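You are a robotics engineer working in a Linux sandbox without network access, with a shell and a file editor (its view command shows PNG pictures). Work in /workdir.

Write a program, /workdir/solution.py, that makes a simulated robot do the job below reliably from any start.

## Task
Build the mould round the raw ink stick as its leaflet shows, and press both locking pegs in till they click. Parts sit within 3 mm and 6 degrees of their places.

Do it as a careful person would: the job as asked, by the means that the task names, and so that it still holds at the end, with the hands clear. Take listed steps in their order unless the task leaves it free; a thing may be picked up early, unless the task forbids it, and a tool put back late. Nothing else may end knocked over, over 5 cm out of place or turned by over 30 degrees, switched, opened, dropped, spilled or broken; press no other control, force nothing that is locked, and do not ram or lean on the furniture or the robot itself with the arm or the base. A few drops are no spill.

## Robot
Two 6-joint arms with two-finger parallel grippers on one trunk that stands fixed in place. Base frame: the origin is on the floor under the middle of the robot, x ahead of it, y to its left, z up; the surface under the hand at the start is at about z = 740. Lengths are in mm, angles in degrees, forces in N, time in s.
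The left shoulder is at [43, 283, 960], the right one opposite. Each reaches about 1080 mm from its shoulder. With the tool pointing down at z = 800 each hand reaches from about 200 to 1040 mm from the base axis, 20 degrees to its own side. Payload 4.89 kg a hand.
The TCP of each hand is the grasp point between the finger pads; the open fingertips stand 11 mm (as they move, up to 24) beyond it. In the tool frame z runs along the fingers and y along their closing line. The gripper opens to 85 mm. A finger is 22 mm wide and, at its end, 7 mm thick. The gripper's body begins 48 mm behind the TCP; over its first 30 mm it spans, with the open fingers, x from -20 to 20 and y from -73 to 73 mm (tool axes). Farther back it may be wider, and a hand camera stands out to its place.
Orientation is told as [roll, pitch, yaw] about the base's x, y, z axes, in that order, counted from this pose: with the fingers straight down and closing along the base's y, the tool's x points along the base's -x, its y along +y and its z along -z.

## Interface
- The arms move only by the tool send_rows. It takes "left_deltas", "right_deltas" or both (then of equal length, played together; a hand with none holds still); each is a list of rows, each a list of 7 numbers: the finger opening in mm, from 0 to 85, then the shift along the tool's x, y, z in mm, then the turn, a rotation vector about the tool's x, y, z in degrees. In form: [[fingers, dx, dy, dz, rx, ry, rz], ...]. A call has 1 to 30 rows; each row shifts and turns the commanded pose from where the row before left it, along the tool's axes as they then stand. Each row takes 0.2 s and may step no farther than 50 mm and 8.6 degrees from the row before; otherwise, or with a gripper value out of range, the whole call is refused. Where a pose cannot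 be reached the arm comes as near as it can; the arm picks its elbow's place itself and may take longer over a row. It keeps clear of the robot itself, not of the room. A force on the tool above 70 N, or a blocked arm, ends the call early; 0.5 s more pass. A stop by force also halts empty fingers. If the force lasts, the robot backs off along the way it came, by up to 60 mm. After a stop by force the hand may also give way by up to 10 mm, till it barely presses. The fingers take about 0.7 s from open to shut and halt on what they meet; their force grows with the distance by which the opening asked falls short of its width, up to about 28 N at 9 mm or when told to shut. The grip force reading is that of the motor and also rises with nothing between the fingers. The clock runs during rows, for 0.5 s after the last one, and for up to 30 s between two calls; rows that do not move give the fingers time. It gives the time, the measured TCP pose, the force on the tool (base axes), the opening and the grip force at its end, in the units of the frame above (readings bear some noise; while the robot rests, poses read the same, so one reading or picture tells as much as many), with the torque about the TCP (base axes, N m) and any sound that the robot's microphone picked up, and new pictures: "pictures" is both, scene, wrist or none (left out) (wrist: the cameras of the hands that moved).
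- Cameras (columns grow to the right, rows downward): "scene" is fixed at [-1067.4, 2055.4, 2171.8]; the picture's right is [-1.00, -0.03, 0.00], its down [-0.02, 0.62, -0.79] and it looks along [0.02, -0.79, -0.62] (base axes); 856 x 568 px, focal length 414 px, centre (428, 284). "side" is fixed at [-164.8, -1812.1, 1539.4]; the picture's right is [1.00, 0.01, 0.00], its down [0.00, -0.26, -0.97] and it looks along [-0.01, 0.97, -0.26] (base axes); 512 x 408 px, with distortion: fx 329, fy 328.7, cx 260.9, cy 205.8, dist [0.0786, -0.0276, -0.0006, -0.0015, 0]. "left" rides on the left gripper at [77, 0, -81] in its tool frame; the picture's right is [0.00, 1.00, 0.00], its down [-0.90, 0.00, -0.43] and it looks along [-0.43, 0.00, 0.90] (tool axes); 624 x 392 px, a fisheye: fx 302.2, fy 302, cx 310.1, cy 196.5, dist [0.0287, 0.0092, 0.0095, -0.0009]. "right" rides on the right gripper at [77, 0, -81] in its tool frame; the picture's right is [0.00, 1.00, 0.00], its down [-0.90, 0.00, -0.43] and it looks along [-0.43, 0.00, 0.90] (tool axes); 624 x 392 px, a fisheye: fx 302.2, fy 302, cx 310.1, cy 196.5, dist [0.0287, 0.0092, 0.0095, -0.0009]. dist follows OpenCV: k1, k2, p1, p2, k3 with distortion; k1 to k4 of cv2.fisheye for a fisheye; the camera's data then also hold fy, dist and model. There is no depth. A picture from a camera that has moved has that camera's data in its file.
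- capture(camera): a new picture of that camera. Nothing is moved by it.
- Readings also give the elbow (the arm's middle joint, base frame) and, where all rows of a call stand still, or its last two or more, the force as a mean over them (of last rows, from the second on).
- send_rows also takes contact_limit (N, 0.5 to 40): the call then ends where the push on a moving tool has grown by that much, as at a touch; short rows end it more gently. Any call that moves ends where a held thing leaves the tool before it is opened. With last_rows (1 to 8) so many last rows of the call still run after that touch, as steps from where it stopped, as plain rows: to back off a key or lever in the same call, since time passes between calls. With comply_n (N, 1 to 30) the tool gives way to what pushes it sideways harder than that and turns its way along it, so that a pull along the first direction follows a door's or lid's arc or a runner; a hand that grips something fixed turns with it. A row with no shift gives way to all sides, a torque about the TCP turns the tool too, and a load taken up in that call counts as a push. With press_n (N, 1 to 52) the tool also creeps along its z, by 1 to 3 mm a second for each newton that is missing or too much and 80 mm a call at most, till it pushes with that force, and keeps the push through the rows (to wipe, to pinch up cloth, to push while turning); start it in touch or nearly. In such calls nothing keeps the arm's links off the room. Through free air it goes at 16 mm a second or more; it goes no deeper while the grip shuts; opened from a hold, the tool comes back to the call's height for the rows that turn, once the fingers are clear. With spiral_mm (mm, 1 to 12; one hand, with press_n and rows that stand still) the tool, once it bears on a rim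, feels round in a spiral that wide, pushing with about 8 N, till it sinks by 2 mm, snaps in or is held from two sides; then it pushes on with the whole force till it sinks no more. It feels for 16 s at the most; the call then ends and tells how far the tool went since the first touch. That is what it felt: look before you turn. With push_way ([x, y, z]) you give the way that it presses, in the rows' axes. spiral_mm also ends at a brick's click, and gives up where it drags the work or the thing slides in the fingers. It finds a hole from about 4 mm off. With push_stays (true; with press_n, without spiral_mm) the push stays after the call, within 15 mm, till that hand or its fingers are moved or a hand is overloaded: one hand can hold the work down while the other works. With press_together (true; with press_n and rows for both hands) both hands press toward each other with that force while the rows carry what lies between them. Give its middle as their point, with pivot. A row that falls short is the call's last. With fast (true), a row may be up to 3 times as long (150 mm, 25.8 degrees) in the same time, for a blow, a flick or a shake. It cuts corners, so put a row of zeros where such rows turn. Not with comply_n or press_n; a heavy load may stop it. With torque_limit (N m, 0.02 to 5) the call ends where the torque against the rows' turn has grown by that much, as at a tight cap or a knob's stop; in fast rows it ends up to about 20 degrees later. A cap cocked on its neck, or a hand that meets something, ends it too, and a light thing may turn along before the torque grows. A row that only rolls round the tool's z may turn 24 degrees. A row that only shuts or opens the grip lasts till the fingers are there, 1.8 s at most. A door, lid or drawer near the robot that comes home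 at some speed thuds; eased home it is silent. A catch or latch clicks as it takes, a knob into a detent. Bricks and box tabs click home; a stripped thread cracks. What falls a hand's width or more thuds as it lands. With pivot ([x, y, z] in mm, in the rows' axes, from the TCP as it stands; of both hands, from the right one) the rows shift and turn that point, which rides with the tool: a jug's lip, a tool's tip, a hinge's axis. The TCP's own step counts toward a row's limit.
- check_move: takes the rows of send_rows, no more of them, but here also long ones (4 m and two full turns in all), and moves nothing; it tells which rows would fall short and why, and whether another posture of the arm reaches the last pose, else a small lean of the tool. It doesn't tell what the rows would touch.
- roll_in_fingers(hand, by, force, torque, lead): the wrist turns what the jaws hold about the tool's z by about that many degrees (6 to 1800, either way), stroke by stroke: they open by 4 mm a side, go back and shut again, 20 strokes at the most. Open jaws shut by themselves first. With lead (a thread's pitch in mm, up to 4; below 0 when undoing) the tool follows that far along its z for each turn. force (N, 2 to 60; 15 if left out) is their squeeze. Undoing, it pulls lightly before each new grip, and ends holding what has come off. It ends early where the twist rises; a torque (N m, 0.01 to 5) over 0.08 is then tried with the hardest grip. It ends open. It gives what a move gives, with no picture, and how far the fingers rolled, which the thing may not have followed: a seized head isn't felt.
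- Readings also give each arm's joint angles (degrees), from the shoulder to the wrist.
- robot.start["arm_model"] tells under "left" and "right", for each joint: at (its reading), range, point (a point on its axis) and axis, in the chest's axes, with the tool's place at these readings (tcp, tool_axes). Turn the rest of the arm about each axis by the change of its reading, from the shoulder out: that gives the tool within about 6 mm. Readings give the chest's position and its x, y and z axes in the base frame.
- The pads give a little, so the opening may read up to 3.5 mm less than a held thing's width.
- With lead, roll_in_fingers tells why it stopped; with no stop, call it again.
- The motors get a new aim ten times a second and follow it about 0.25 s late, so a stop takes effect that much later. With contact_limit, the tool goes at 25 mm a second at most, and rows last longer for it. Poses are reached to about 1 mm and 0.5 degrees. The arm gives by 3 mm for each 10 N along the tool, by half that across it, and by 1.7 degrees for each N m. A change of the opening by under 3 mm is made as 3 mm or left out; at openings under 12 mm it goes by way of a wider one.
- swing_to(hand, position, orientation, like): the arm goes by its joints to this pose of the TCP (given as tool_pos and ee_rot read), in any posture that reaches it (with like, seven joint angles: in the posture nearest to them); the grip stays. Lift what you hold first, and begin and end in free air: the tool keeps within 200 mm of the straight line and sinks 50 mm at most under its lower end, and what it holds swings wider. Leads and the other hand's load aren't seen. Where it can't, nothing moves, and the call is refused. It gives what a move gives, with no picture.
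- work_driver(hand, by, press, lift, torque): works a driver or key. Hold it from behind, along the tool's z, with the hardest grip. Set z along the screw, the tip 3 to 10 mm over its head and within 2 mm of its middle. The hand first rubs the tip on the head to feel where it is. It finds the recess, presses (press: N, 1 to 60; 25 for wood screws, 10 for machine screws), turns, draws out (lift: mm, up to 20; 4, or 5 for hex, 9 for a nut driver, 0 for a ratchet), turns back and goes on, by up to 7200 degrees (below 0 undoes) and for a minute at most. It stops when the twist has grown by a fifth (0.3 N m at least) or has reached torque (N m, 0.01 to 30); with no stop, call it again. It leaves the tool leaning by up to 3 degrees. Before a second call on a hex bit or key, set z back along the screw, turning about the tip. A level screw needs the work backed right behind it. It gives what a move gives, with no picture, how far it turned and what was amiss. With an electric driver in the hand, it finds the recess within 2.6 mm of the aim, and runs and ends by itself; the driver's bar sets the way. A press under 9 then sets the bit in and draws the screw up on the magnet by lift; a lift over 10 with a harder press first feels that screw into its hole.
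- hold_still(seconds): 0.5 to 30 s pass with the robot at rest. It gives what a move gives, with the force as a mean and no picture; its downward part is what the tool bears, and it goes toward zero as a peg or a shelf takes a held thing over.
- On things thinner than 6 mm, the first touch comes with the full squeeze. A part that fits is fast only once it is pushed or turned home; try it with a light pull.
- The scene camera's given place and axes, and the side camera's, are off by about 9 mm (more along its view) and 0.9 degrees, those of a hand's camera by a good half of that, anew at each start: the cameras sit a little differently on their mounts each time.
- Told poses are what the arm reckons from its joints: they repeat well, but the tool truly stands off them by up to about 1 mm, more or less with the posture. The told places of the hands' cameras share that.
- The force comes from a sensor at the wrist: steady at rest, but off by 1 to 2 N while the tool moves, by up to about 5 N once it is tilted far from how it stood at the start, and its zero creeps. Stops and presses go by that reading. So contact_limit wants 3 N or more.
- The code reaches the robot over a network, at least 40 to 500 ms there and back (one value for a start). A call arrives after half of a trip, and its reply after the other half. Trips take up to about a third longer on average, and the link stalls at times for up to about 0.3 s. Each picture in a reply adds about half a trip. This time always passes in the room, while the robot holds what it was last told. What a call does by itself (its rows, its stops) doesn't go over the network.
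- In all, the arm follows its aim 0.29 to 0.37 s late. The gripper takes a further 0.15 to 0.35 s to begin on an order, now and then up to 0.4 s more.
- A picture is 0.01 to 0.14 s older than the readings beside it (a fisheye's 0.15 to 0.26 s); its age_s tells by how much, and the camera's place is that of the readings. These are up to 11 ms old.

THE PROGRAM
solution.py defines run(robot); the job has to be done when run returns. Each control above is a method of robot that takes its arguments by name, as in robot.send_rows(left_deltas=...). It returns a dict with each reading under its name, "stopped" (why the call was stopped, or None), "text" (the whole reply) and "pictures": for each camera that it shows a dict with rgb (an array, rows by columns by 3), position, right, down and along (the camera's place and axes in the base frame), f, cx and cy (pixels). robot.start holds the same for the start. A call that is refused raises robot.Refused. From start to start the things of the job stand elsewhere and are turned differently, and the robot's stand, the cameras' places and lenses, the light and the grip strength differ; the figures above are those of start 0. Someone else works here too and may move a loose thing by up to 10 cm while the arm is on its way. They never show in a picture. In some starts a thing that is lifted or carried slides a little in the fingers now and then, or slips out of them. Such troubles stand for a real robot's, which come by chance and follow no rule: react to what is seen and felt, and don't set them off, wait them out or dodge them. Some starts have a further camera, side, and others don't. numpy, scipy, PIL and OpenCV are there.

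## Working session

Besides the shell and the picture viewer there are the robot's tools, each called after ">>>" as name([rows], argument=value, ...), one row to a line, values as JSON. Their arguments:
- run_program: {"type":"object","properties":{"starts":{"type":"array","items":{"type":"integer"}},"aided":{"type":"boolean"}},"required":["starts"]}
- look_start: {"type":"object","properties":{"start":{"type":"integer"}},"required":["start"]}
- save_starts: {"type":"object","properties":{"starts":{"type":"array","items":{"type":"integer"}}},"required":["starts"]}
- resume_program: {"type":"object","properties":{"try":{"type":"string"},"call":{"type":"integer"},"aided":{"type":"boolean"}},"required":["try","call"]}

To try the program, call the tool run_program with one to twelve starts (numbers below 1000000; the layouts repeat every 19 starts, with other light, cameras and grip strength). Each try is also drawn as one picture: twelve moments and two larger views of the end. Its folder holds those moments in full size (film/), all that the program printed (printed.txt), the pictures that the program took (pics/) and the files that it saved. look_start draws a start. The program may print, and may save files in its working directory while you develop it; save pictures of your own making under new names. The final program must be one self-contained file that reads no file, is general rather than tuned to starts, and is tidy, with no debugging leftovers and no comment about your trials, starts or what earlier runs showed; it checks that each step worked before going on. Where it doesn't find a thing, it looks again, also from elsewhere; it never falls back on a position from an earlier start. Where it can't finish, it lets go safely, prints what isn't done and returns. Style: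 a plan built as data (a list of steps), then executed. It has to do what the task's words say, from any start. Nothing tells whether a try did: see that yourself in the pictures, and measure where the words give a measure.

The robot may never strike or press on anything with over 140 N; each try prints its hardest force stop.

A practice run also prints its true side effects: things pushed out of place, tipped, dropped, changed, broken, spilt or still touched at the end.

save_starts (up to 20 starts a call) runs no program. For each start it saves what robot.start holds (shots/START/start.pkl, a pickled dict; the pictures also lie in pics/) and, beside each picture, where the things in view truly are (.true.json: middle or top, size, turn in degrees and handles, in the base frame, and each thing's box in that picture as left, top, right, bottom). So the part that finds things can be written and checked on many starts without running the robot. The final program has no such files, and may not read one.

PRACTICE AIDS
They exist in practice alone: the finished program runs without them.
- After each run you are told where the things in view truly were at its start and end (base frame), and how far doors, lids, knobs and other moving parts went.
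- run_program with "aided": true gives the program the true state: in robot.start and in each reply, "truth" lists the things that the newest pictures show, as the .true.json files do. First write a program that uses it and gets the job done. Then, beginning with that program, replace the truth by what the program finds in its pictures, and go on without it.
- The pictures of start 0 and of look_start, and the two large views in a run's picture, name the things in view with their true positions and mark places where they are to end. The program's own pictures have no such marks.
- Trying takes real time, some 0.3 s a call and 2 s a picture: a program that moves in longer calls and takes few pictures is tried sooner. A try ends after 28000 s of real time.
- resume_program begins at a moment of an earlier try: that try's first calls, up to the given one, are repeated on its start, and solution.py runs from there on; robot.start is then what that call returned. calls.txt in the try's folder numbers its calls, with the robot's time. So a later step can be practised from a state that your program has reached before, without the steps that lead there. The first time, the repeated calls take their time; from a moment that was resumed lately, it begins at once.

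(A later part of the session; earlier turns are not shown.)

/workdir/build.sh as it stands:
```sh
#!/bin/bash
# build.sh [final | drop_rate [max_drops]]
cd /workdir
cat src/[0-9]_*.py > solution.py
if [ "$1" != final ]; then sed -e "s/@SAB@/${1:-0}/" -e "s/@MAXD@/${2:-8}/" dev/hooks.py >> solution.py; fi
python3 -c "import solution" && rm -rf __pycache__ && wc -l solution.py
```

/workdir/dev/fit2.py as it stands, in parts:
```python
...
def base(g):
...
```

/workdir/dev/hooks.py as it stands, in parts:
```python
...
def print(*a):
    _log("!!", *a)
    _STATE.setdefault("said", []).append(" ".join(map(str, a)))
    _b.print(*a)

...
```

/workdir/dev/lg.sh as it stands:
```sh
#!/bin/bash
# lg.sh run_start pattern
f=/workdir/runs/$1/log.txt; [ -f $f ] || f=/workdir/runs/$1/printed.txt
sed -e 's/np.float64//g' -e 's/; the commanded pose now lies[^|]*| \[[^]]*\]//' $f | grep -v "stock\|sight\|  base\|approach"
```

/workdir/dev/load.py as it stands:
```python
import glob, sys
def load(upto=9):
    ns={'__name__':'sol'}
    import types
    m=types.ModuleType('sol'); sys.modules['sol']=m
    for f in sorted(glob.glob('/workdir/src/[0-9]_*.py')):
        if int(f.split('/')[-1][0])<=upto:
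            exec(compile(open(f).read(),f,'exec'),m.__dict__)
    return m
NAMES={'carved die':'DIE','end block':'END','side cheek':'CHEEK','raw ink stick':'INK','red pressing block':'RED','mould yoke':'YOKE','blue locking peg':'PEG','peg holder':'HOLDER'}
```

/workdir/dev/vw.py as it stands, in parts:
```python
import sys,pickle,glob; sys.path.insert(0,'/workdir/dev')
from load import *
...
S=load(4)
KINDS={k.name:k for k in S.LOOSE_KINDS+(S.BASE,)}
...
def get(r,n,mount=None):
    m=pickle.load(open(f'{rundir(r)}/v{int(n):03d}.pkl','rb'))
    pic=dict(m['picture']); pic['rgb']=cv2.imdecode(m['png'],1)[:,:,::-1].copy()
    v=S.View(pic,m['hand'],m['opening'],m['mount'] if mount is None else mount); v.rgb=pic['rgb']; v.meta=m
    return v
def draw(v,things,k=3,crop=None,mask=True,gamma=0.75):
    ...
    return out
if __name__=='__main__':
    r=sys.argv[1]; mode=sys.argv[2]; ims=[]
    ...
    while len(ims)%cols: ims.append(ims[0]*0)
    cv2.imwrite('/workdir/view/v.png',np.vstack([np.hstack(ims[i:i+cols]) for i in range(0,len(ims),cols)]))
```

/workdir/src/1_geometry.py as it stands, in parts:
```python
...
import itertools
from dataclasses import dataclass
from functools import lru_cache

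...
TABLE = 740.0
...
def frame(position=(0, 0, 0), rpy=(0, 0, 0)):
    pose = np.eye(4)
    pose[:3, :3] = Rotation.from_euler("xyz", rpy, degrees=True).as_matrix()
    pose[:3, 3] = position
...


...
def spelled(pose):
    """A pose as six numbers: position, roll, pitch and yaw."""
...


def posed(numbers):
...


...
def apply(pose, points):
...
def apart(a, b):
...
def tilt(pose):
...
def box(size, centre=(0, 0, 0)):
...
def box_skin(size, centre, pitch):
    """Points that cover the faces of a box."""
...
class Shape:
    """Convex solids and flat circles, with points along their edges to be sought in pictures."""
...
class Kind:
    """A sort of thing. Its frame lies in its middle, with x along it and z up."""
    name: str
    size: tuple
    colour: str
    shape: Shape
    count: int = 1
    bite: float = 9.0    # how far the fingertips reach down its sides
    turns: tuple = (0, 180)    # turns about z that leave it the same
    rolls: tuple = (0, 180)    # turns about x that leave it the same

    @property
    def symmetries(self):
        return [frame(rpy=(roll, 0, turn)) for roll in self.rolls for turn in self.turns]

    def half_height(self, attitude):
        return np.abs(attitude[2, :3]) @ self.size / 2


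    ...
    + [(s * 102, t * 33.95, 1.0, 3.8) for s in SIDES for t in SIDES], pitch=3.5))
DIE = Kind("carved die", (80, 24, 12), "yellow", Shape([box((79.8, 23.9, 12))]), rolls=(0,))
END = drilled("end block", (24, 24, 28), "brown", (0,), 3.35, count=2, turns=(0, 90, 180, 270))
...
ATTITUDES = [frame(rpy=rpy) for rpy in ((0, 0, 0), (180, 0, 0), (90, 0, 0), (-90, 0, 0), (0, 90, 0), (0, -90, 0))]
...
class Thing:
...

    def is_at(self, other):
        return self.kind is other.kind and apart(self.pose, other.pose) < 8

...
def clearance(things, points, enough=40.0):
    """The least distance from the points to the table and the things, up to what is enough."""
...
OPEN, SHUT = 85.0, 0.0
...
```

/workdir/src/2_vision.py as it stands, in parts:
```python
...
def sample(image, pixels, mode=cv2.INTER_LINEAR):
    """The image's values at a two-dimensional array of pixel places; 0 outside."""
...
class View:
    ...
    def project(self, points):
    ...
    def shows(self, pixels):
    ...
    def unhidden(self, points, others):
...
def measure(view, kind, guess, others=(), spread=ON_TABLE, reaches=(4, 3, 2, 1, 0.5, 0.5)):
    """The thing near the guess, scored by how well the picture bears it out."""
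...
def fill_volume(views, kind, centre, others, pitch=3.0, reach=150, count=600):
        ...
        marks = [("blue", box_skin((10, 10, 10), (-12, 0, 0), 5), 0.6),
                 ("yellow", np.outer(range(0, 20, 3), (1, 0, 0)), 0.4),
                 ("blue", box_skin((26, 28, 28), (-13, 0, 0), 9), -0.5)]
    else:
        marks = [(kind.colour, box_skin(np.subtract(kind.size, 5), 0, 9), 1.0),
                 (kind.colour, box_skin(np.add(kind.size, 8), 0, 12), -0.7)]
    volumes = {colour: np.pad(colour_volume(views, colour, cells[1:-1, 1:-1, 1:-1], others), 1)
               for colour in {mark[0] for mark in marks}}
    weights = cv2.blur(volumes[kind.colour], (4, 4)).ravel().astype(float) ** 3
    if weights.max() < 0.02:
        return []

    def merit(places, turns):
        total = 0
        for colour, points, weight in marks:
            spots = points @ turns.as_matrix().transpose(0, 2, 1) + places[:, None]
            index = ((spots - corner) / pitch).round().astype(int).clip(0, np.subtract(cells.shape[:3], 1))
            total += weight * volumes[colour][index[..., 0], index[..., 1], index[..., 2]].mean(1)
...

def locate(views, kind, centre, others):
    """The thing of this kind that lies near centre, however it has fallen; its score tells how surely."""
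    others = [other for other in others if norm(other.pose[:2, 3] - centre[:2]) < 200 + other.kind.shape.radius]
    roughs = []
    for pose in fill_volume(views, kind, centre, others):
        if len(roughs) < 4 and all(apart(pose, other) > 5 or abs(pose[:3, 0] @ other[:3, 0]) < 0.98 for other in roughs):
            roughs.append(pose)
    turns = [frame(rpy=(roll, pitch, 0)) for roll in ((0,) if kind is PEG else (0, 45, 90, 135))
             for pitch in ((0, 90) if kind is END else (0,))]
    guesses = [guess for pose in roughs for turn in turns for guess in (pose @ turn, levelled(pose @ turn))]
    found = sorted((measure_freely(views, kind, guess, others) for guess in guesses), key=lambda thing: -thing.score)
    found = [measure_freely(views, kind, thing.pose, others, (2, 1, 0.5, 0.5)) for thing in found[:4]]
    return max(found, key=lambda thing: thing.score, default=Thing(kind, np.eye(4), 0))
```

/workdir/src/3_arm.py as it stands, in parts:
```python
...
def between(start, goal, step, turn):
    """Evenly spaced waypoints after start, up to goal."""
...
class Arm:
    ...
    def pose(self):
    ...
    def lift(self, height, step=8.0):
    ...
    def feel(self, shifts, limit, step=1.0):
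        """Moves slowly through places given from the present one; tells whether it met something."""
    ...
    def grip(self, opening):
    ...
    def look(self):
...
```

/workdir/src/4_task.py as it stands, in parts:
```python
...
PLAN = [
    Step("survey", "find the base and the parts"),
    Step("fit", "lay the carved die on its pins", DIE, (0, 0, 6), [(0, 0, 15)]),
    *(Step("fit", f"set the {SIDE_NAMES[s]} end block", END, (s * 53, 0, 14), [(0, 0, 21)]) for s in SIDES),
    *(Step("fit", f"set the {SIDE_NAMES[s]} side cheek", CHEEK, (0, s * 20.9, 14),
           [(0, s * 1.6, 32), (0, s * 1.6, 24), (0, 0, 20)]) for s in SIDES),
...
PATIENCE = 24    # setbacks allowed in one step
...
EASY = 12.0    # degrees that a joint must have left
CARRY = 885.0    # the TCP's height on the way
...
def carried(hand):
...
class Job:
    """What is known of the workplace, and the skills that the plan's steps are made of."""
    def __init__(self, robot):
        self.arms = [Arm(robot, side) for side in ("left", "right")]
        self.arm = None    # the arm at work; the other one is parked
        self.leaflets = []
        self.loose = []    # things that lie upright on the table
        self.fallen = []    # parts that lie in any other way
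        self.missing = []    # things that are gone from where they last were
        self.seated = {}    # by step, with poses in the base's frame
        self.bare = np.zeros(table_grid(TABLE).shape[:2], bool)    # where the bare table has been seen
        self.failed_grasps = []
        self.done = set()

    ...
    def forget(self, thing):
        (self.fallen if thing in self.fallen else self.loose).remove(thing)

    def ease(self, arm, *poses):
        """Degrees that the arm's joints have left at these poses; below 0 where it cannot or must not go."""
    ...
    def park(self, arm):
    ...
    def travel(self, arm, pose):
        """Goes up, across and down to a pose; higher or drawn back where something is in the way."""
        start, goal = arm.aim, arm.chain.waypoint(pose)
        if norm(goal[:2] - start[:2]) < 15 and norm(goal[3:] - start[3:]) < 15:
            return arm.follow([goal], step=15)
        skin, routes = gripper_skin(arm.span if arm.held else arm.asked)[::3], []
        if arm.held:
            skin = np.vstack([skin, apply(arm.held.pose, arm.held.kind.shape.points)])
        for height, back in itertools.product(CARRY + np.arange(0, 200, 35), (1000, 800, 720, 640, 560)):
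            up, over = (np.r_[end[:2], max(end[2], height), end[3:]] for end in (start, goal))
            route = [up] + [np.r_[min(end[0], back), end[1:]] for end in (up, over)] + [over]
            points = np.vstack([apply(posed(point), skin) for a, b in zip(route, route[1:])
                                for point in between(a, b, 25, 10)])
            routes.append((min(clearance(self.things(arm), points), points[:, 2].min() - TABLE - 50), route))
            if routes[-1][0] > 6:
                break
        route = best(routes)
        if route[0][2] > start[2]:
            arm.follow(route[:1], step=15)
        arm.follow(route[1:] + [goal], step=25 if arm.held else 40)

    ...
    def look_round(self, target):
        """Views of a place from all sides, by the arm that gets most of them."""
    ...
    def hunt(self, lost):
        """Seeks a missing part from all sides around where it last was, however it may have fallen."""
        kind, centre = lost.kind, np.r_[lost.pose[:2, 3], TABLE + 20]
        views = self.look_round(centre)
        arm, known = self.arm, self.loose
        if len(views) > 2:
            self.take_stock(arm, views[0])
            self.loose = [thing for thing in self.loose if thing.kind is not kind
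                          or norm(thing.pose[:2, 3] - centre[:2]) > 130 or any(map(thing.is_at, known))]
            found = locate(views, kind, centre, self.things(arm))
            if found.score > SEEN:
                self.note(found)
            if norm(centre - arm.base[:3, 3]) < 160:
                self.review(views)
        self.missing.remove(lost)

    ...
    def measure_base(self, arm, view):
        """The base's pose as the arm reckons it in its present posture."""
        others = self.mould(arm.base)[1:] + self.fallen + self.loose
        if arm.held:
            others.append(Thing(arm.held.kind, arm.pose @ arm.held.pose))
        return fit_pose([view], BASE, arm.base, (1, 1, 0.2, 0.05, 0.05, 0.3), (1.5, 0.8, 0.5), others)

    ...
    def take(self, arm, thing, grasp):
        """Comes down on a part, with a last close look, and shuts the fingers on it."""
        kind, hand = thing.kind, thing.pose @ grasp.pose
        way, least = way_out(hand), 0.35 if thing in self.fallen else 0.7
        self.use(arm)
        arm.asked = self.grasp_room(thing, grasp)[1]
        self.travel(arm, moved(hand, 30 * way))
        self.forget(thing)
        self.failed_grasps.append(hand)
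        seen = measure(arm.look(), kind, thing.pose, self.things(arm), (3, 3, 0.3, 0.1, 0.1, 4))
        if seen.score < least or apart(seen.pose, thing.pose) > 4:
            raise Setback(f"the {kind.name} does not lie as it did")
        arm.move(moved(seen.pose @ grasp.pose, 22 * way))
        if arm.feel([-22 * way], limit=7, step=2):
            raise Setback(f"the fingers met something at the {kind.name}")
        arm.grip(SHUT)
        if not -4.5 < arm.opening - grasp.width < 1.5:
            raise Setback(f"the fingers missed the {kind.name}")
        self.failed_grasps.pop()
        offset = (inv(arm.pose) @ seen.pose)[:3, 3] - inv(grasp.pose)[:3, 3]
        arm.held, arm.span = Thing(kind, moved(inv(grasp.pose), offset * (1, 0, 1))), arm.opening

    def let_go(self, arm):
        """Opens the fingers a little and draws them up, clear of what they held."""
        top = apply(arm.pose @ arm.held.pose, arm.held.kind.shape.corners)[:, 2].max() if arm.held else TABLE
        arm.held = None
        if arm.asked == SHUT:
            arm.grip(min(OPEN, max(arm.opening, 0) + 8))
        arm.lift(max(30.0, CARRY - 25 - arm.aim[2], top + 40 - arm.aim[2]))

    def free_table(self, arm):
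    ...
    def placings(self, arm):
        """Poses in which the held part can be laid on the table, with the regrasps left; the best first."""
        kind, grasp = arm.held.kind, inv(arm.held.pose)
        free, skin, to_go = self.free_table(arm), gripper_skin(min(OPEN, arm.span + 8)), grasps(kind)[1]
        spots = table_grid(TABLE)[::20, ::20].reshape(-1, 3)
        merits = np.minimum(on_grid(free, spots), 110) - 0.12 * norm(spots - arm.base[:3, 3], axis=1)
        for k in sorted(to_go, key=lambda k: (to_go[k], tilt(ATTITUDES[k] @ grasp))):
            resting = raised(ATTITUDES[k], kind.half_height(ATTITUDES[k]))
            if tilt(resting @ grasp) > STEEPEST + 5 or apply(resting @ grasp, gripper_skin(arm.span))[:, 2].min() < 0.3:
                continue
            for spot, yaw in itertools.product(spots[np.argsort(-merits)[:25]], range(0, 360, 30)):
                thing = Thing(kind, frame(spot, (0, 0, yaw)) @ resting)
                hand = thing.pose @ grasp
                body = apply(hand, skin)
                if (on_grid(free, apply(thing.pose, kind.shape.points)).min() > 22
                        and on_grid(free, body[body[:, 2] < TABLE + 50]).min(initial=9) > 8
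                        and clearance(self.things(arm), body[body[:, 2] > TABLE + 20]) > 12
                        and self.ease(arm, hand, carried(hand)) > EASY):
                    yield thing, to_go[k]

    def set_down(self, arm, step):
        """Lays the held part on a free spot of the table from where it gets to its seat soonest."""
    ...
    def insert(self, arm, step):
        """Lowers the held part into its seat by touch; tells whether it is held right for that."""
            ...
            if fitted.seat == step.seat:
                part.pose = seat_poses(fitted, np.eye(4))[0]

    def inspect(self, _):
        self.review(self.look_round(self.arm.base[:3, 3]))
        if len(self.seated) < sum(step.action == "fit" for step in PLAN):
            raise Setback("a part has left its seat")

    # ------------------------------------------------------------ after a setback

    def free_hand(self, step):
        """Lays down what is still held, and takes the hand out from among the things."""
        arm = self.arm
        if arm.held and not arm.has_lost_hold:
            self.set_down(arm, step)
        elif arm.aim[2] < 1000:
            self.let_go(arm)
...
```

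>>> run_program(starts=[1,4], aided=true)

```text
start 1: the program crashed; ended at 225 s after 80 calls; force stops 0; side effects: none; picture: runs/010_start1/film.png
truly, at the start (base frame, mm): carved die middle [617.0, 249.0, 746.0], turned -67.0 degrees; end block middle [601.0, 29.0, 754.0], turned -156.0 degrees; side cheek middle [550.0, -144.0, 754.0], turned 175.0 degrees; end block middle [506.0, 217.0, 754.0], turned -63.0 degrees; side cheek middle [717.0, -295.0, 754.0], turned 2.0 degrees; raw ink stick middle [764.0, -11.0, 746.0], turned 104.0 degrees; red pressing block middle [545.0, -33.0, 749.0], turned 15.0 degrees; mould yoke middle [492.0, -276.0, 746.0], turned 85.0 degrees; blue locking peg middle [519.0, 130.0, 749.0], turned 139.0 degrees; blue locking peg middle [615.0, -362.0, 749.0], turned 82.0 degrees; brass brush cap middle [620.0, 385.0, 761.0], turned -90.0 degrees; peg holder middle [567.0, -298.0, 756.0], turned -90.0 degrees; cork stopper middle [697.0, 387.0, 751.0], turned -90.0 degrees; pocket brush middle [539.0, 435.0, 752.0], turned 0.0 degrees; white mixing dish middle [620.0, 462.0, 749.0], turned -90.0 degrees; teal water pot middle [697.0, 465.0, 761.0], turned -90.0 degrees
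truly, at the end (base frame, mm): carved die middle [718.0, -115.0, 770.0], turned -154.0 degrees; end block middle [601.0, 29.0, 754.0], turned -156.0 degrees; side cheek middle [550.0, -144.0, 754.0], turned 175.0 degrees; end block middle [506.0, 217.0, 754.0], turned -63.0 degrees; side cheek middle [717.0, -295.0, 754.0], turned 2.0 degrees; raw ink stick middle [764.0, -11.0, 746.0], turned 104.0 degrees; red pressing block middle [545.0, -33.0, 749.0], turned 15.0 degrees; mould yoke middle [492.0, -276.0, 746.0], turned 85.0 degrees; blue locking peg middle [519.0, 130.0, 749.0], turned 139.0 degrees; blue locking peg middle [615.0, -362.0, 749.0], turned 82.0 degrees; mould leaflet middle [903.0, -100.0, 873.0], turned -90.0 degrees; peg holder middle [567.0, -298.0, 756.0], turned -90.0 degrees; blue-bound cane middle [525.0, -805.0, 755.0], turned -179.0 degrees; white-bound cane middle [571.0, -805.0, 755.0], turned -179.0 degrees; cane rest middle [592.0, -805.0, 746.0], turned -90.0 degrees; red-bound cane middle [617.0, -805.0, 755.0], turned -179.0 degrees
lay the carved die on its pins: test drop of the carved die
Traceback (most recent call last):
  File "solution.py", line 1485, in run
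    job.recover(step)
    ~~~~~~~~~~~^^^^^^
  File "solution.py", line 1539, in outer
    r = inner(self, *a, **k)
  File "solution.py", line 1472, in recover
    self.hunt(lost)
    ~~~~~~~~~^^^^^^
  File "solution.py", line 1539, in outer
    r = inner(self, *a, **k)
  File "solution.py", line 1153, in hunt
    found = locate(views, kind, centre, self.things(arm))
  File "solution.py", line 1610, in locate
    r = _locate(views, kind, centre, others)
  File "solution.py", line 754, in locate
    for pose in fill_volume(views, kind, centre, others):
                ~~~~~~~~~~~^^^^^^^^^^^^^^^^^^^^^^^^^^^^^
  File "solution.py", line 721, in fill_volume
    places = cells.reshape(-1, 3)[dice.choice(len(weights), count, p=weights / weights.sum())]
                                  ~~~~~~~~~~~^^^^^^^^^^^^^^^^^^^^^^^^^^^^^^^^^^^^^^^^^^^^^^^^
  File "numpy/random/_generator.pyx", line 892, in numpy.random._generator.Generator.choice
ValueError: Probabilities are not non-negative

start 4: the program crashed; ended at 429 s after 143 calls; force stops 0; side effects: none; picture: runs/010_start4/film.png
truly, at the start (base frame, mm): carved die middle [799.0, 251.0, 746.0], turned 121.0 degrees; end block middle [719.0, 329.0, 754.0], turned -174.0 degrees; side cheek middle [791.0, -134.0, 754.0], turned 110.0 degrees; end block middle [647.0, 263.0, 754.0], turned -117.0 degrees; side cheek middle [772.0, -235.0, 754.0], turned -177.0 degrees; raw ink stick middle [676.0, 399.0, 746.0], turned 122.0 degrees; red pressing block middle [724.0, 226.0, 749.0], turned -65.0 degrees; mould yoke middle [587.0, 129.0, 746.0], turned 44.0 degrees; blue locking peg middle [561.0, -6.0, 749.0], turned -139.0 degrees; blue locking peg middle [827.0, 41.0, 749.0], turned -169.0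 degrees; brass brush cap middle [670.0, 535.0, 761.0], turned -90.0 degrees; peg holder middle [617.0, -148.0, 756.0], turned -90.0 degrees; cork stopper middle [747.0, 537.0, 751.0], turned -90.0 degrees; pocket brush middle [589.0, 585.0, 752.0], turned 0.0 degrees; white mixing dish middle [670.0, 612.0, 749.0], turned -90.0 degrees; brush rest middle [590.0, 600.0, 746.0], turned -90.0 degrees
truly, at the end (base frame, mm): carved die middle [685.0, 55.0, 746.0], turned -95.0 degrees; end block middle [719.0, 329.0, 754.0], turned -174.0 degrees; side cheek middle [791.0, -134.0, 754.0], turned 110.0 degrees; end block middle [647.0, 263.0, 754.0], turned -117.0 degrees; side cheek middle [772.0, -235.0, 754.0], turned -177.0 degrees; raw ink stick middle [676.0, 399.0, 746.0], turned 122.0 degrees; red pressing block middle [722.0, 226.0, 749.0], turned -67.0 degrees; mould yoke middle [587.0, 129.0, 746.0], turned 44.0 degrees; blue locking peg middle [561.0, -6.0, 749.0], turned -139.0 degrees; blue locking peg middle [827.0, 41.0, 749.0], turned -169.0 degrees; mould leaflet middle [953.0, 50.0, 873.0], turned -90.0 degrees; blue-bound cane middle [575.0, -655.0, 755.0], turned -179.0 degrees; peg holder middle [617.0, -148.0, 756.0], turned -90.0 degrees; white-bound cane middle [621.0, -655.0, 755.0], turned -179.0 degrees; cane rest middle [642.0, -655.0, 746.0], turned -90.0 degrees; cork stopper middle [747.0, 537.0, 751.0], turned -90.0 degrees
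lay the carved die on its pins: the carved die slipped from the fingers
lay the carved die on its pins: test drop of the carved die
lay the carved die on its pins: the left arm fell short
lay the carved die on its pins: the left arm fell short
lay the carved die on its pins: the left arm fell short
lay the carved die on its pins: the left arm fell short
lay the carved die on its pins: the left arm fell short
lay the carved die on its pins: the left arm fell short
lay the carved die on its pins: test drop of the carved die
Traceback (most recent call last):
  File "solution.py", line 1485, in run
    job.recover(step)
    ~~~~~~~~~~~^^^^^^
  File "solution.py", line 1539, in outer
    r = inner(self, *a, **k)
  File "solution.py", line 1472, in recover
    self.hunt(lost)
    ~~~~~~~~~^^^^^^
  File "solution.py", line 1539, in outer
    r = inner(self, *a, **k)
  File "solution.py", line 1153, in hunt
    found = locate(views, kind, centre, self.things(arm))
  File "solution.py", line 1610, in locate
    r = _locate(views, kind, centre, others)
  File "solution.py", line 754, in locate
    for pose in fill_volume(views, kind, centre, others):
                ~~~~~~~~~~~^^^^^^^^^^^^^^^^^^^^^^^^^^^^^
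  File "solution.py", line 721, in fill_volume
    places = cells.reshape(-1, 3)[dice.choice(len(weights), count, p=weights / weights.sum())]
                                  ~~~~~~~~~~~^^^^^^^^^^^^^^^^^^^^^^^^^^^^^^^^^^^^^^^^^^^^^^^^
  File "numpy/random/_generator.pyx", line 892, in numpy.random._generator.Generator.choice
ValueError: Probabilities are not non-negative
```

```bash
cd /workdir && sed -i 's/weights = cv2.blur(volumes\[kind.colour\], (4, 4)).ravel().astype(float) \*\* 3/weights = cv2.blur(volumes[kind.colour], (4, 4)).ravel().astype(float) ** 4/; s/if weights.max() < 0.02:/if weights.max() < 0.005:/' src/2_vision.py && dev/lg.sh 010_start4 | cut -c1-250 | sed -n '18,80p'; grep -n -i "short\|reach" runs/010_start4/calls.txt | cut -c1-400 | head
```

```text
  view15 t=146.2 left [651.8, 52.5, 873.1, -0.1, -30.1, -0.3] open 85.1
  view16 t=153.5 left [696.6, -1.4, 873.8, 0.0, -25.0, 55.0] open 85.1
  view17 t=162.3 left [696.2, 105.6, 874.1, 0.2, -25.2, -55.1] open 85.1
  calibrated left [-1.3, -1.9, 2.0, 0.4, 0.2, 0.0] [748.1, 49.0, 759.7, 0.0, 0.0, 90.0]
  leaflets [leaflet:0.58@[868.0, 64.0, 740.0, 0.0, -0.0, 87.0]]
> fit [lay the carved die on its pins]
  view18 t=181.3 left [798.5, 253.2, 884.9, -0.1, -0.2, -59.2] open 85.1
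> take [left, carved die:0.92@[799.9, 249.8, 746.1, 0.0, 0.0, 121.1], grasp(w24.0 m0 c0 [0.0, 0.0, 20.8, 0.0, -0.0, 180.0])]
  view19 t=186.6 left [800.3, 250.2, 797.0, -0.1, -0.2, -59.2] open 32.7
  measure take carved die:0.99@[799.9, 250.1, 746.2, 0.0, 0.0, 121.0] from [799.9, 249.8, 746.1, 0.0, 0.0, 121.1]
  send t=193.0 {'contact_limit': 7} -> None [] at [800.1, 250.0, 766.9, -0.2, -0.2, -59.2] aimz 766.9 F [-0.1, 0.3, 0.0] open 32.7
  grip 0.0 -> 24.1 force 34.7
  taken carved die:1.00@[-0.2, 0.0, -20.9, 0.0, -0.0, 180.0]
> line_up [left, lay the carved die on its pins, [0, 0]]
!! lay the carved die on its pins: the carved die slipped from the fingers
> recover [lay the carved die on its pins]
  grip 8.0 -> 7.9 force 0.1
> hunt [carved die:1.00@[800.1, 250.1, 865.1, 0.1, 0.2, 120.8]]
  view20 t=207.9 left [819.2, 250.0, 916.1, 0.1, 19.9, -0.2] open 85.1
  view21 t=214.9 left [820.3, 193.7, 883.8, 0.1, -14.9, 110.1] open 85.1
  view22 t=223.1 left [739.0, 214.5, 878.1, 0.3, -20.0, 30.0] open 85.1
  view23 t=230.6 left [738.6, 286.2, 877.5, 0.1, -20.2, -29.9] open 85.1
  view24 t=238.7 left [821.1, 306.3, 883.5, 0.0, -14.9, -109.9] open 85.1
  located carved die:0.91@[762.8, 228.4, 746.5, -179.0, 0.1, 117.9] in [view20, view21, view22, view23, view24] (3s) TRUE [((762.0, 229.0, 746.0), 118.0, 180)]
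> note [carved die:0.91@[762.8, 228.4, 746.5, -179.0, 0.1, 117.9]]
> fit [lay the carved die on its pins]
> take [left, carved die:0.91@[762.8, 228.4, 746.5, -179.0, 0.1, 117.9], grasp(w24.0 m2 c7 [-10.0, 0.0, -23.0, 180.0, 25.0, 0.0])]
  view25 t=255.8 left [768.2, 220.2, 799.5, 1.0, -25.2, 117.4] open 28.1
  measure take carved die:0.98@[762.8, 228.8, 746.5, -179.0, 0.1, 117.9] from [762.8, 228.4, 746.5, -179.0, 0.1, 117.9]
  send t=262.1 {'contact_limit': 7} -> None [] at [768.0, 220.2, 769.7, 1.0, -25.2, 117.4] aimz 769.6 F [-1.3, 0.2, -1.2] open 28.1
  grip 0.0 -> 24.1 force 34.7
  taken carved die:1.00@[-0.6, 0.0, -25.2, 180.0, 25.0, 0.0]
> line_up [left, lay the carved die on its pins, [0, 0]]
> set_down [left, lay the carved die on its pins]
  send t=279.9 {} -> None ['heard: thud'] at [843.4, 402.4, 885.3, 8.0, 45.8, 94.9] aimz 885.3 F [2.8, 0.9, 0.8] open 29.7
  grip 30.1 -> 29.7 force 0.0
  grip 0.0 -> 0.0 force 28.2
  SABOTAGE at [843.4, 402.4, 885.3, 8.0, 45.8, 94.9] 0.82
!! lay the carved die on its pins: test drop of the carved die
> recover [lay the carved die on its pins]
  grip 8.0 -> 7.9 force 0.0
> hunt [carved die:1.00@[841.5, 383.9, 868.4, -163.3, 70.3, 105.0]]
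!! lay the carved die on its pins: the left arm fell short
> recover [lay the carved die on its pins]
> hunt [carved die:1.00@[848.1, 395.3, 935.6, 4.5, 35.7, 58.3]]
!! lay the carved die on its pins: the left arm fell short
> recover [lay the carved die on its pins]
> hunt [carved die:1.00@[844.5, 394.7, 947.2, 3.8, 34.2, 55.0]]
!! lay the carved die on its pins: the left arm fell short
> recover [lay the carved die on its pins]
> hunt [carved die:1.00@[841.9, 394.8, 952.0, 3.1, 33.2, 51.3]]
!! lay the carved die on its pins: the left arm fell short
> recover [lay the carved die on its pins]
> hunt [carved die:1.00@[840.3, 394.4, 955.1, 2.5, 31.9, 47.6]]
!! lay the carved die on its pins: the left arm fell short
> recover [lay the carved die on its pins]
> hunt [carved die:1.00@[839.2, 394.0, 958.7, 1.9, 30.7, 43.9]]
!! lay the carved die on its pins: the left arm fell short
> recover [lay the carved die on its pins]
> hunt [carved die:1.00@[839.2, 393.8, 957.2, 1.3, 28.6, 36.9]]
  view26 t=314.0 left [859.1, 393.6, 914.6, 0.1, 20.0, 0.0] open 84.8
  view27 t=321.0 left [859.5, 336.5, 883.4, -0.2, -15.1, 110.0] open 84.8
  view28 t=329.1 left [777.9, 358.5, 877.5, 0.0, -20.1, 29.8] open 84.8
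```

```bash
cd /workdir && cat > dev/patch.py <<'E'
import sys; sys.path.insert(0,'/workdir/dev')
from vw import *
def patch(v,centre,half=60,k=3,things=()):
    c=v.project(np.array([centre],float))[0].round().astype(int)
    im=draw(v,things,k=k,mask=False); im=np.pad(im,((half*k,half*k),(half*k,half*k),(0,0)))
    x,y=np.clip(c,0,(623,391))
    return im[y*k:(y+2*half)*k,x*k:(x+2*half)*k]
if __name__=='__main__':
    run=sys.argv[1]; c=[float(x) for x in sys.argv[2].split(',')]
    cv2.imwrite('/workdir/view/v.png',np.hstack([patch(get(run,n),c,k=2) for n in sys.argv[3:]]))
E
python3 - <<'E'
import sys; sys.path.insert(0,'/workdir/dev')
from patch import *
a=np.hstack([patch(get('010_start4',n),(762,229,752),k=2) for n in range(20,25)])
b=np.hstack([patch(get('010_start4',n),(800,250,752),k=2) for n in (18,19)]+[patch(get('010_start4',25),(762,229,752),k=2)]+[patch(get('010_start1',n),(718,-115,770),k=2) for n in (22,23)])
cv2.imwrite('/workdir/view/v.png',np.vstack([a,b]))
E
```

```text
(no output)
```

View /workdir/view/v.png

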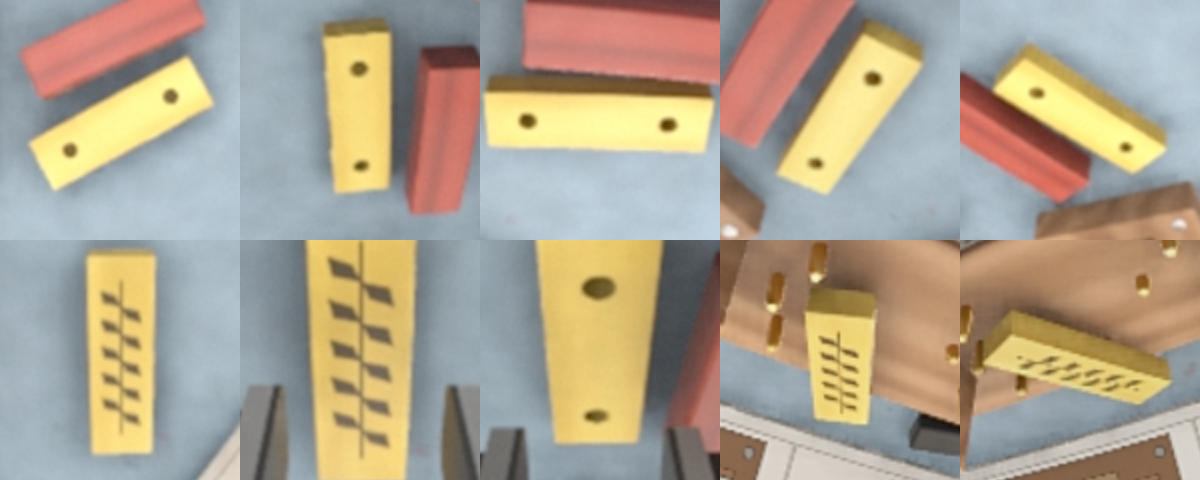

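```bash
cd /workdir && python3 - <<'E'
p='/workdir/src/1_geometry.py'; s=open(p).read()
s=s.replace("Shape([box((79.8, 23.9, 12))]), rolls=(0,))","Shape([box((79.8, 23.9, 12))]), rolls=(0,))")
s=s.replace("from dataclasses import dataclass\n","from contextlib import suppress\nfrom dataclasses import dataclass\n")
s=s.replace('''    def is_at(self, other):''','''    @property
    def top(self):
        return apply(self.pose, self.kind.shape.corners)[:, 2].max()

    def is_at(self, other):''')
open(p,'w').write(s)

p='/workdir/src/2_vision.py'; s=open(p).read()
s=s.replace('''def locate(views, kind, centre, others):''','''def is_turned_over(views, die, others):
    """Whether the die's carving is on the face that its pose takes for the plain one."""
    evidence = 0.0
    for view in views:
        way = apply(inv(die.pose), view.eye)
        facing = way[2] / norm(way)
        points = apply(die.pose, box_skin((36, 14, 0), (0, 0, 6 * np.sign(facing)), 1))
        pixels = view.project(points)
        seen = view.shows(pixels) & view.unhidden(points, others)
        if abs(facing) > 0.25 and seen.mean() > 0.3:
            brightness = sample(view.image, pixels[None, seen])[0].sum(1)
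            evidence += facing * min(brightness.std() / brightness.mean() - 0.055, 0.055)
    return evidence < 0


def locate(views, kind, centre, others):''')
s=s.replace('''    return max(found, key=lambda thing: thing.score, default=Thing(kind, np.eye(4), 0))
''','''    thing = max(found, key=lambda thing: thing.score, default=Thing(kind, np.eye(4), 0))
    if kind is DIE and is_turned_over(views, thing, others):
        thing.pose = thing.pose @ ATTITUDES[1]
    return thing
''')
open(p,'w').write(s)

p='/workdir/src/3_arm.py'; s=open(p).read()
s=s.replace('''    @property
    def has_lost_hold(self):''','''    @property
    def load(self):
        """The held thing in the base frame."""
        return Thing(self.held.kind, self.pose @ self.held.pose)

    @property
    def has_lost_hold(self):''')
open(p,'w').write(s)

p='/workdir/src/4_task.py'; s=open(p).read()
def rep(a,b):
    global s
    assert s.count(a)==1,(s.count(a),a)
    s=s.replace(a,b)
rep('''            points = np.vstack([apply(posed(point), skin) for a, b in zip(route, route[1:])
                                for point in between(a, b, 25, 10)])
            routes.append((min(clearance(self.things(arm), points), points[:, 2].min() - TABLE - 50), route))
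''','''            poses = [posed(point) for a, b in zip(route, route[1:]) for point in between(a, b, 25, 10)]
            points = np.vstack([apply(pose, skin) for pose in poses])
            room = min(clearance(self.things(arm), points), points[:, 2].min() - TABLE - 50)
            routes.append((room - 100 * sum(self.ease(arm, pose) < 4 for pose in poses[::2]), route))
''')
rep('''        self.failed_grasps = []
''','''        self.target = None    # the thing that the fingers are about to take
        self.failed_grasps = []
''')
rep('''        (self.fallen if thing in self.fallen else self.loose).remove(thing)
''','''        self.loose, self.fallen = ([other for other in things if other is not thing]
                                   for things in (self.loose, self.fallen))
''')
rep('''        views = self.look_round(centre)
        arm, known = self.arm, self.loose
''','''        views = self.look_round(centre)
        self.forget(lost)
        arm, known = self.arm, self.loose
''')
rep('''            others.append(Thing(arm.held.kind, arm.pose @ arm.held.pose))
''','''            others.append(arm.load)
''')
rep('''        self.forget(thing)
        self.failed_grasps.append(hand)
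        seen = measure(arm.look(), kind, thing.pose, self.things(arm), (3, 3, 0.3, 0.1, 0.1, 4))
        if seen.score < least or apart(seen.pose, thing.pose) > 4:
''','''        self.target = thing
        self.failed_grasps.append(hand)
        view, others = arm.look(), self.things(arm, without=thing)
        seen = measure(view, kind, thing.pose, others, (3, 3, 0.3, 0.1, 0.1, 4))
        if (seen.score < least or apart(seen.pose, thing.pose) > 4
                or kind is DIE and is_turned_over([view], seen, others)):
''')
rep('''        self.failed_grasps.pop()
''','''        self.failed_grasps.pop()
        self.forget(thing)
        self.target = None
''')
rep('''        top = apply(arm.pose @ arm.held.pose, arm.held.kind.shape.corners)[:, 2].max() if arm.held else TABLE
        arm.held = None
        if arm.asked == SHUT:
            arm.grip(min(OPEN, max(arm.opening, 0) + 8))
        arm.lift(max(30.0, CARRY - 25 - arm.aim[2], top + 40 - arm.aim[2]))
''','''        thing = arm.load if arm.held and not arm.has_lost_hold else self.target
        arm.held = None
        if arm.asked == SHUT:
            arm.grip(min(OPEN, max(arm.opening, 0) + 8))
        height = max(CARRY - 25, thing.top + 40 if thing else 0) - arm.aim[2]
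        if height > 0:
            arm.lift(height)
''')
rep("0.12 * norm(spots - arm.base[:3, 3], axis=1)","0.2 * norm(spots - apply(arm.base, (0, 160, 0)), axis=1)")
rep("and self.ease(arm, hand, carried(hand)) > EASY):\n                    yield","and self.ease(arm, hand, carried(hand)) > 1.5 * EASY):\n                    yield")
s=s[:s.index("    # ------------------------------------------------------------ after a setback")]+'''    # ------------------------------------------------------------ after a setback, and at the end

    def recover(self, step):
        """Frees the hand, then looks at how things lie where the setback happened."""
        arm = self.arm
        if step.kind is None:
            return
        lost = arm.load if arm.held else self.target or Thing(step.kind, arm.pose)
        self.missing.append(lost)
        if arm.held and not arm.has_lost_hold:
            self.set_down(arm, step)
        else:
            self.let_go(arm)
        self.target = None
        self.hunt(lost)

    def withdraw(self, step):
        """Lays down what is still held, if need be where it is, and takes the hand out of the way."""
        arm, mishaps = self.arm, suppress(Setback, self.arm.robot.Refused)
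        with mishaps:
            if arm.held and not arm.has_lost_hold:
                self.set_down(arm, step)
        with mishaps:
            if arm.held and not arm.has_lost_hold:
                arm.feel([(0, 0, TABLE - arm.aim[2])], limit=5, step=3)
        with mishaps:
            self.let_go(arm)
        with mishaps:
            self.park(arm)


def run(robot):
    job = Job(robot)
    patience, step, set_back = dict.fromkeys(PLAN, PATIENCE), None, False
    while to_do := [step for step in PLAN if step not in job.done]:
        step = step if set_back else to_do[0]
        if patience[step] <= 0:
            print("Not done:", "; ".join(left.name for left in to_do))
            break
        try:
            if set_back:
                job.recover(step)
            else:
                getattr(job, step.action)(step)
                job.done.add(step)
            set_back = False
        except (Setback, robot.Refused) as setback:
            print(f"{step.name}: {setback}")
            patience[step] -= PATIENCE // 3 if isinstance(setback, Impasse) else 1
            set_back = True
    job.withdraw(step)
'''
rep('''        self.arm = None    # the arm at work; the other one is parked
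''','''        self.arm = self.arms[1]    # the arm at work; the other one is parked
''')
open(p,'w').write(s)
E
cat > dev/t_loc.py <<'E'
import sys,time; sys.path.insert(0,'/workdir/dev')
from vw import *
KINDS.update({k.name:k for k in (S.PINS,S.LEAFLET)})
def case(f):
    d=pickle.load(open(f,'rb')); run=f.split('/')[-2]
    return [get(run,n) for n in d['views']],KINDS[d['kind']],d['centre'],[S.Thing(KINDS[n],p) for n,p in d['others']],d
def truths(views,kind):
    w=kind.name.split()
    return {(tuple(t['centre']),t['yaw'],t['tilt']) for v in views for t in (v.meta['truth'] or []) if w[0] in t['name'] and w[-1] in t['name']}
if __name__=='__main__':
  for pat in sys.argv[1:]:
    for f in sorted(glob.glob(f'/workdir/runs/{pat}.pkl')):
        views,kind,centre,others,d=case(f)
        t=time.time(); r=S.locate(views,kind,centre,others)
        tr=[x for x in truths(views,kind) if not any(o.kind is kind and np.linalg.norm(o.pose[:3,3]-x[0])<5 for o in others)]
        near=min(tr,key=lambda x:np.linalg.norm(r.pose[:3,3]-x[0]),default=None)
        print(f[14:],f"{r.score:.2f} (was {d['found'][0]:.2f})",S.spelled(r.pose).round(0).tolist(),'tilt',round(S.tilt(r.pose)),'TRUE',near,'err',None if near is None else round(np.linalg.norm(r.pose[:3,3]-near[0]),1),f"{time.time()-t:.0f}s")
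E
python3 dev/t_loc.py '010*/loc*'; ./build.sh 0.45 7
```

```text
010_start4/loc020_car14.pkl 0.91 (was 0.91) [763.0, 228.0, 746.0, 179.0, -0.0, -62.0] tilt 179 TRUE ((762.0, 229.0, 746.0), 118.0, 180) err 1.1 3s
010_start4/loc026_car14.pkl 0.95 (was 0.95) [769.0, 367.0, 746.0, 0.0, -0.0, -142.0] tilt 0 TRUE ((768.0, 368.0, 746.0), 38.0, 0) err 1.5 2s
1683 solution.py
```

>>> run_program(starts=[1,6], aided=true)

```text
start 1: the program ran to its end; ended at 908 s after 322 calls; force stops 0; side effects: none; picture: runs/011_start1/film.png
truly, at the start (base frame, mm): carved die middle [617.0, 249.0, 746.0], turned -67.0 degrees; end block middle [601.0, 29.0, 754.0], turned -156.0 degrees; side cheek middle [550.0, -144.0, 754.0], turned 175.0 degrees; end block middle [506.0, 217.0, 754.0], turned -63.0 degrees; side cheek middle [717.0, -295.0, 754.0], turned 2.0 degrees; raw ink stick middle [764.0, -11.0, 746.0], turned 104.0 degrees; red pressing block middle [545.0, -33.0, 749.0], turned 15.0 degrees; mould yoke middle [492.0, -276.0, 746.0], turned 85.0 degrees; blue locking peg middle [519.0, 130.0, 749.0], turned 139.0 degrees; blue locking peg middle [615.0, -362.0, 749.0], turned 82.0 degrees; brass brush cap middle [620.0, 385.0, 761.0], turned -90.0 degrees; peg holder middle [567.0, -298.0, 756.0], turned -90.0 degrees; cork stopper middle [697.0, 387.0, 751.0], turned -90.0 degrees; pocket brush middle [539.0, 435.0, 752.0], turned 0.0 degrees; white mixing dish middle [620.0, 462.0, 749.0], turned -90.0 degrees; teal water pot middle [697.0, 465.0, 761.0], turned -90.0 degrees
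truly, at the end (base frame, mm): carved die middle [697.0, -100.0, 766.0], turned -90.0 degrees; end block middle [697.0, -153.0, 774.0], turned 0.0 degrees; side cheek middle [718.0, -100.0, 774.0], turned -90.0 degrees; end block middle [697.0, -47.0, 774.0], turned 88.0 degrees; side cheek middle [676.0, -100.0, 774.0], turned 90.0 degrees; raw ink stick middle [693.0, -98.0, 783.0], turned 90.0 degrees; red pressing block middle [543.0, -34.0, 749.0], turned 14.0 degrees; mould yoke middle [492.0, -276.0, 746.0], turned 85.0 degrees; blue locking peg middle [519.0, 130.0, 749.0], turned 139.0 degrees; blue locking peg middle [615.0, -362.0, 749.0], turned 82.0 degrees; pocket brush middle [539.0, 435.0, 752.0], turned 0.0 degrees; brush rest middle [540.0, 450.0, 746.0], turned -90.0 degrees; white mixing dish middle [620.0, 462.0, 749.0], turned -90.0 degrees; brass brush cap middle [620.0, 385.0, 761.0], turned -90.0 degrees; peg holder middle [567.0, -298.0, 756.0], turned -90.0 degrees; paint block middle [662.0, 630.0, 753.0], turned -90.0 degrees
lay the carved die on its pins: test drop of the carved die
lay the carved die on its pins: test drop of the carved die
set the second end block: test drop of the end block
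set the second side cheek: test drop of the side cheek
put in the ink stick: test drop of the ink stick
set the first end block: the fingers cannot get at the end block
set the first end block: the fingers cannot get at the end block
set the first end block: the fingers cannot get at the end block
Not done: set the first end block; set the second end block; put in the ink stick; put in the pressing block; lay the yoke on the posts; stick the first peg in; press the first peg home; stick the second peg in; press the second peg home; check the finished mould

start 6: the program ran to its end; ended at 4349 s after 1544 calls; force stops 0; side effects: none; picture: runs/011_start6/film.png
truly, at the start (base frame, mm): carved die middle [665.0, 303.0, 746.0], turned 136.0 degrees; end block middle [769.0, 338.0, 754.0], turned 35.0 degrees; side cheek middle [725.0, -139.0, 754.0], turned -91.0 degrees; end block middle [853.0, 312.0, 754.0], turned -55.0 degrees; side cheek middle [722.0, 9.0, 754.0], turned -85.0 degrees; raw ink stick middle [737.0, 235.0, 746.0], turned 7.0 degrees; red pressing block middle [844.0, 226.0, 749.0], turned 131.0 degrees; mould yoke middle [647.0, 31.0, 746.0], turned -97.0 degrees; blue locking peg middle [782.0, -159.0, 749.0], turned -94.0 degrees; blue locking peg middle [804.0, -222.0, 749.0], turned 89.0 degrees; peg holder middle [667.0, -148.0, 756.0], turned -90.0 degrees; brass brush cap middle [720.0, 535.0, 761.0], turned -90.0 degrees
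truly, at the end (base frame, mm): carved die middle [797.0, 50.0, 766.0], turned 90.0 degrees; end block middle [733.0, 383.0, 754.0], turned 131.0 degrees; side cheek middle [725.0, -139.0, 754.0], turned -91.0 degrees; end block middle [621.0, 220.0, 752.0], turned 0.0 degrees; side cheek middle [719.0, 9.0, 754.0], turned -82.0 degrees; raw ink stick middle [737.0, 235.0, 746.0], turned 7.0 degrees; red pressing block middle [845.0, 226.0, 749.0], turned 131.0 degrees; mould yoke middle [647.0, 31.0, 746.0], turned -97.0 degrees; blue locking peg middle [782.0, -159.0, 749.0], turned -94.0 degrees; blue locking peg middle [804.0, -222.0, 749.0], turned 89.0 degrees; pocket brush middle [639.0, 585.0, 752.0], turned 0.0 degrees; blue-bound cane middle [625.0, -655.0, 755.0], turned -179.0 degrees; brush rest middle [640.0, 600.0, 746.0], turned -90.0 degrees; white-bound cane middle [671.0, -655.0, 755.0], turned -179.0 degrees; cane rest middle [692.0, -655.0, 746.0], turned -90.0 degrees; white mixing dish middle [720.0, 612.0, 749.0], turned -90.0 degrees
lay the carved die on its pins: test drop of the carved die
lay the carved die on its pins: test drop of the carved die
lay the carved die on its pins: test drop of the carved die
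set the first end block: test drop of the end block
set the first end block: test drop of the end block
set the first end block: test drop of the end block
set the first end block: test drop of the end block
set the first end block: the end block does not lie as it did
set the first end block: the end block was not taken the right way
set the first end block: the end block was not taken the right way
set the first end block: the end block was not taken the right way
set the first end block: the end block was not taken the right way
set the first end block: the end block was not taken the right way
set the first end block: the end block was not taken the right way
set the first end block: the end block was not taken the right way
set the first end block: the end block was not taken the right way
set the first end block: the end block was not taken the right way
set the first end block: the end block was not taken the right way
set the first end block: the end block was not taken the right way
set the first end block: the end block was not taken the right way
set the first end block: the end block was not taken the right way
set the first end block: the end block was not taken the right way
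set the first end block: the end block was not taken the right way
set the first end block: the end block was not taken the right way
set the first end block: the end block was not taken the right way
set the first end block: the end block was not taken the right way
set the first end block: the end block was not taken the right way
Not done: set the first end block; set the second end block; set the first side cheek; set the second side cheek; put in the ink stick; put in the pressing block; lay the yoke on the posts; stick the first peg in; press the first peg home; stick the second peg in; press the second peg home; check the finished mould
```

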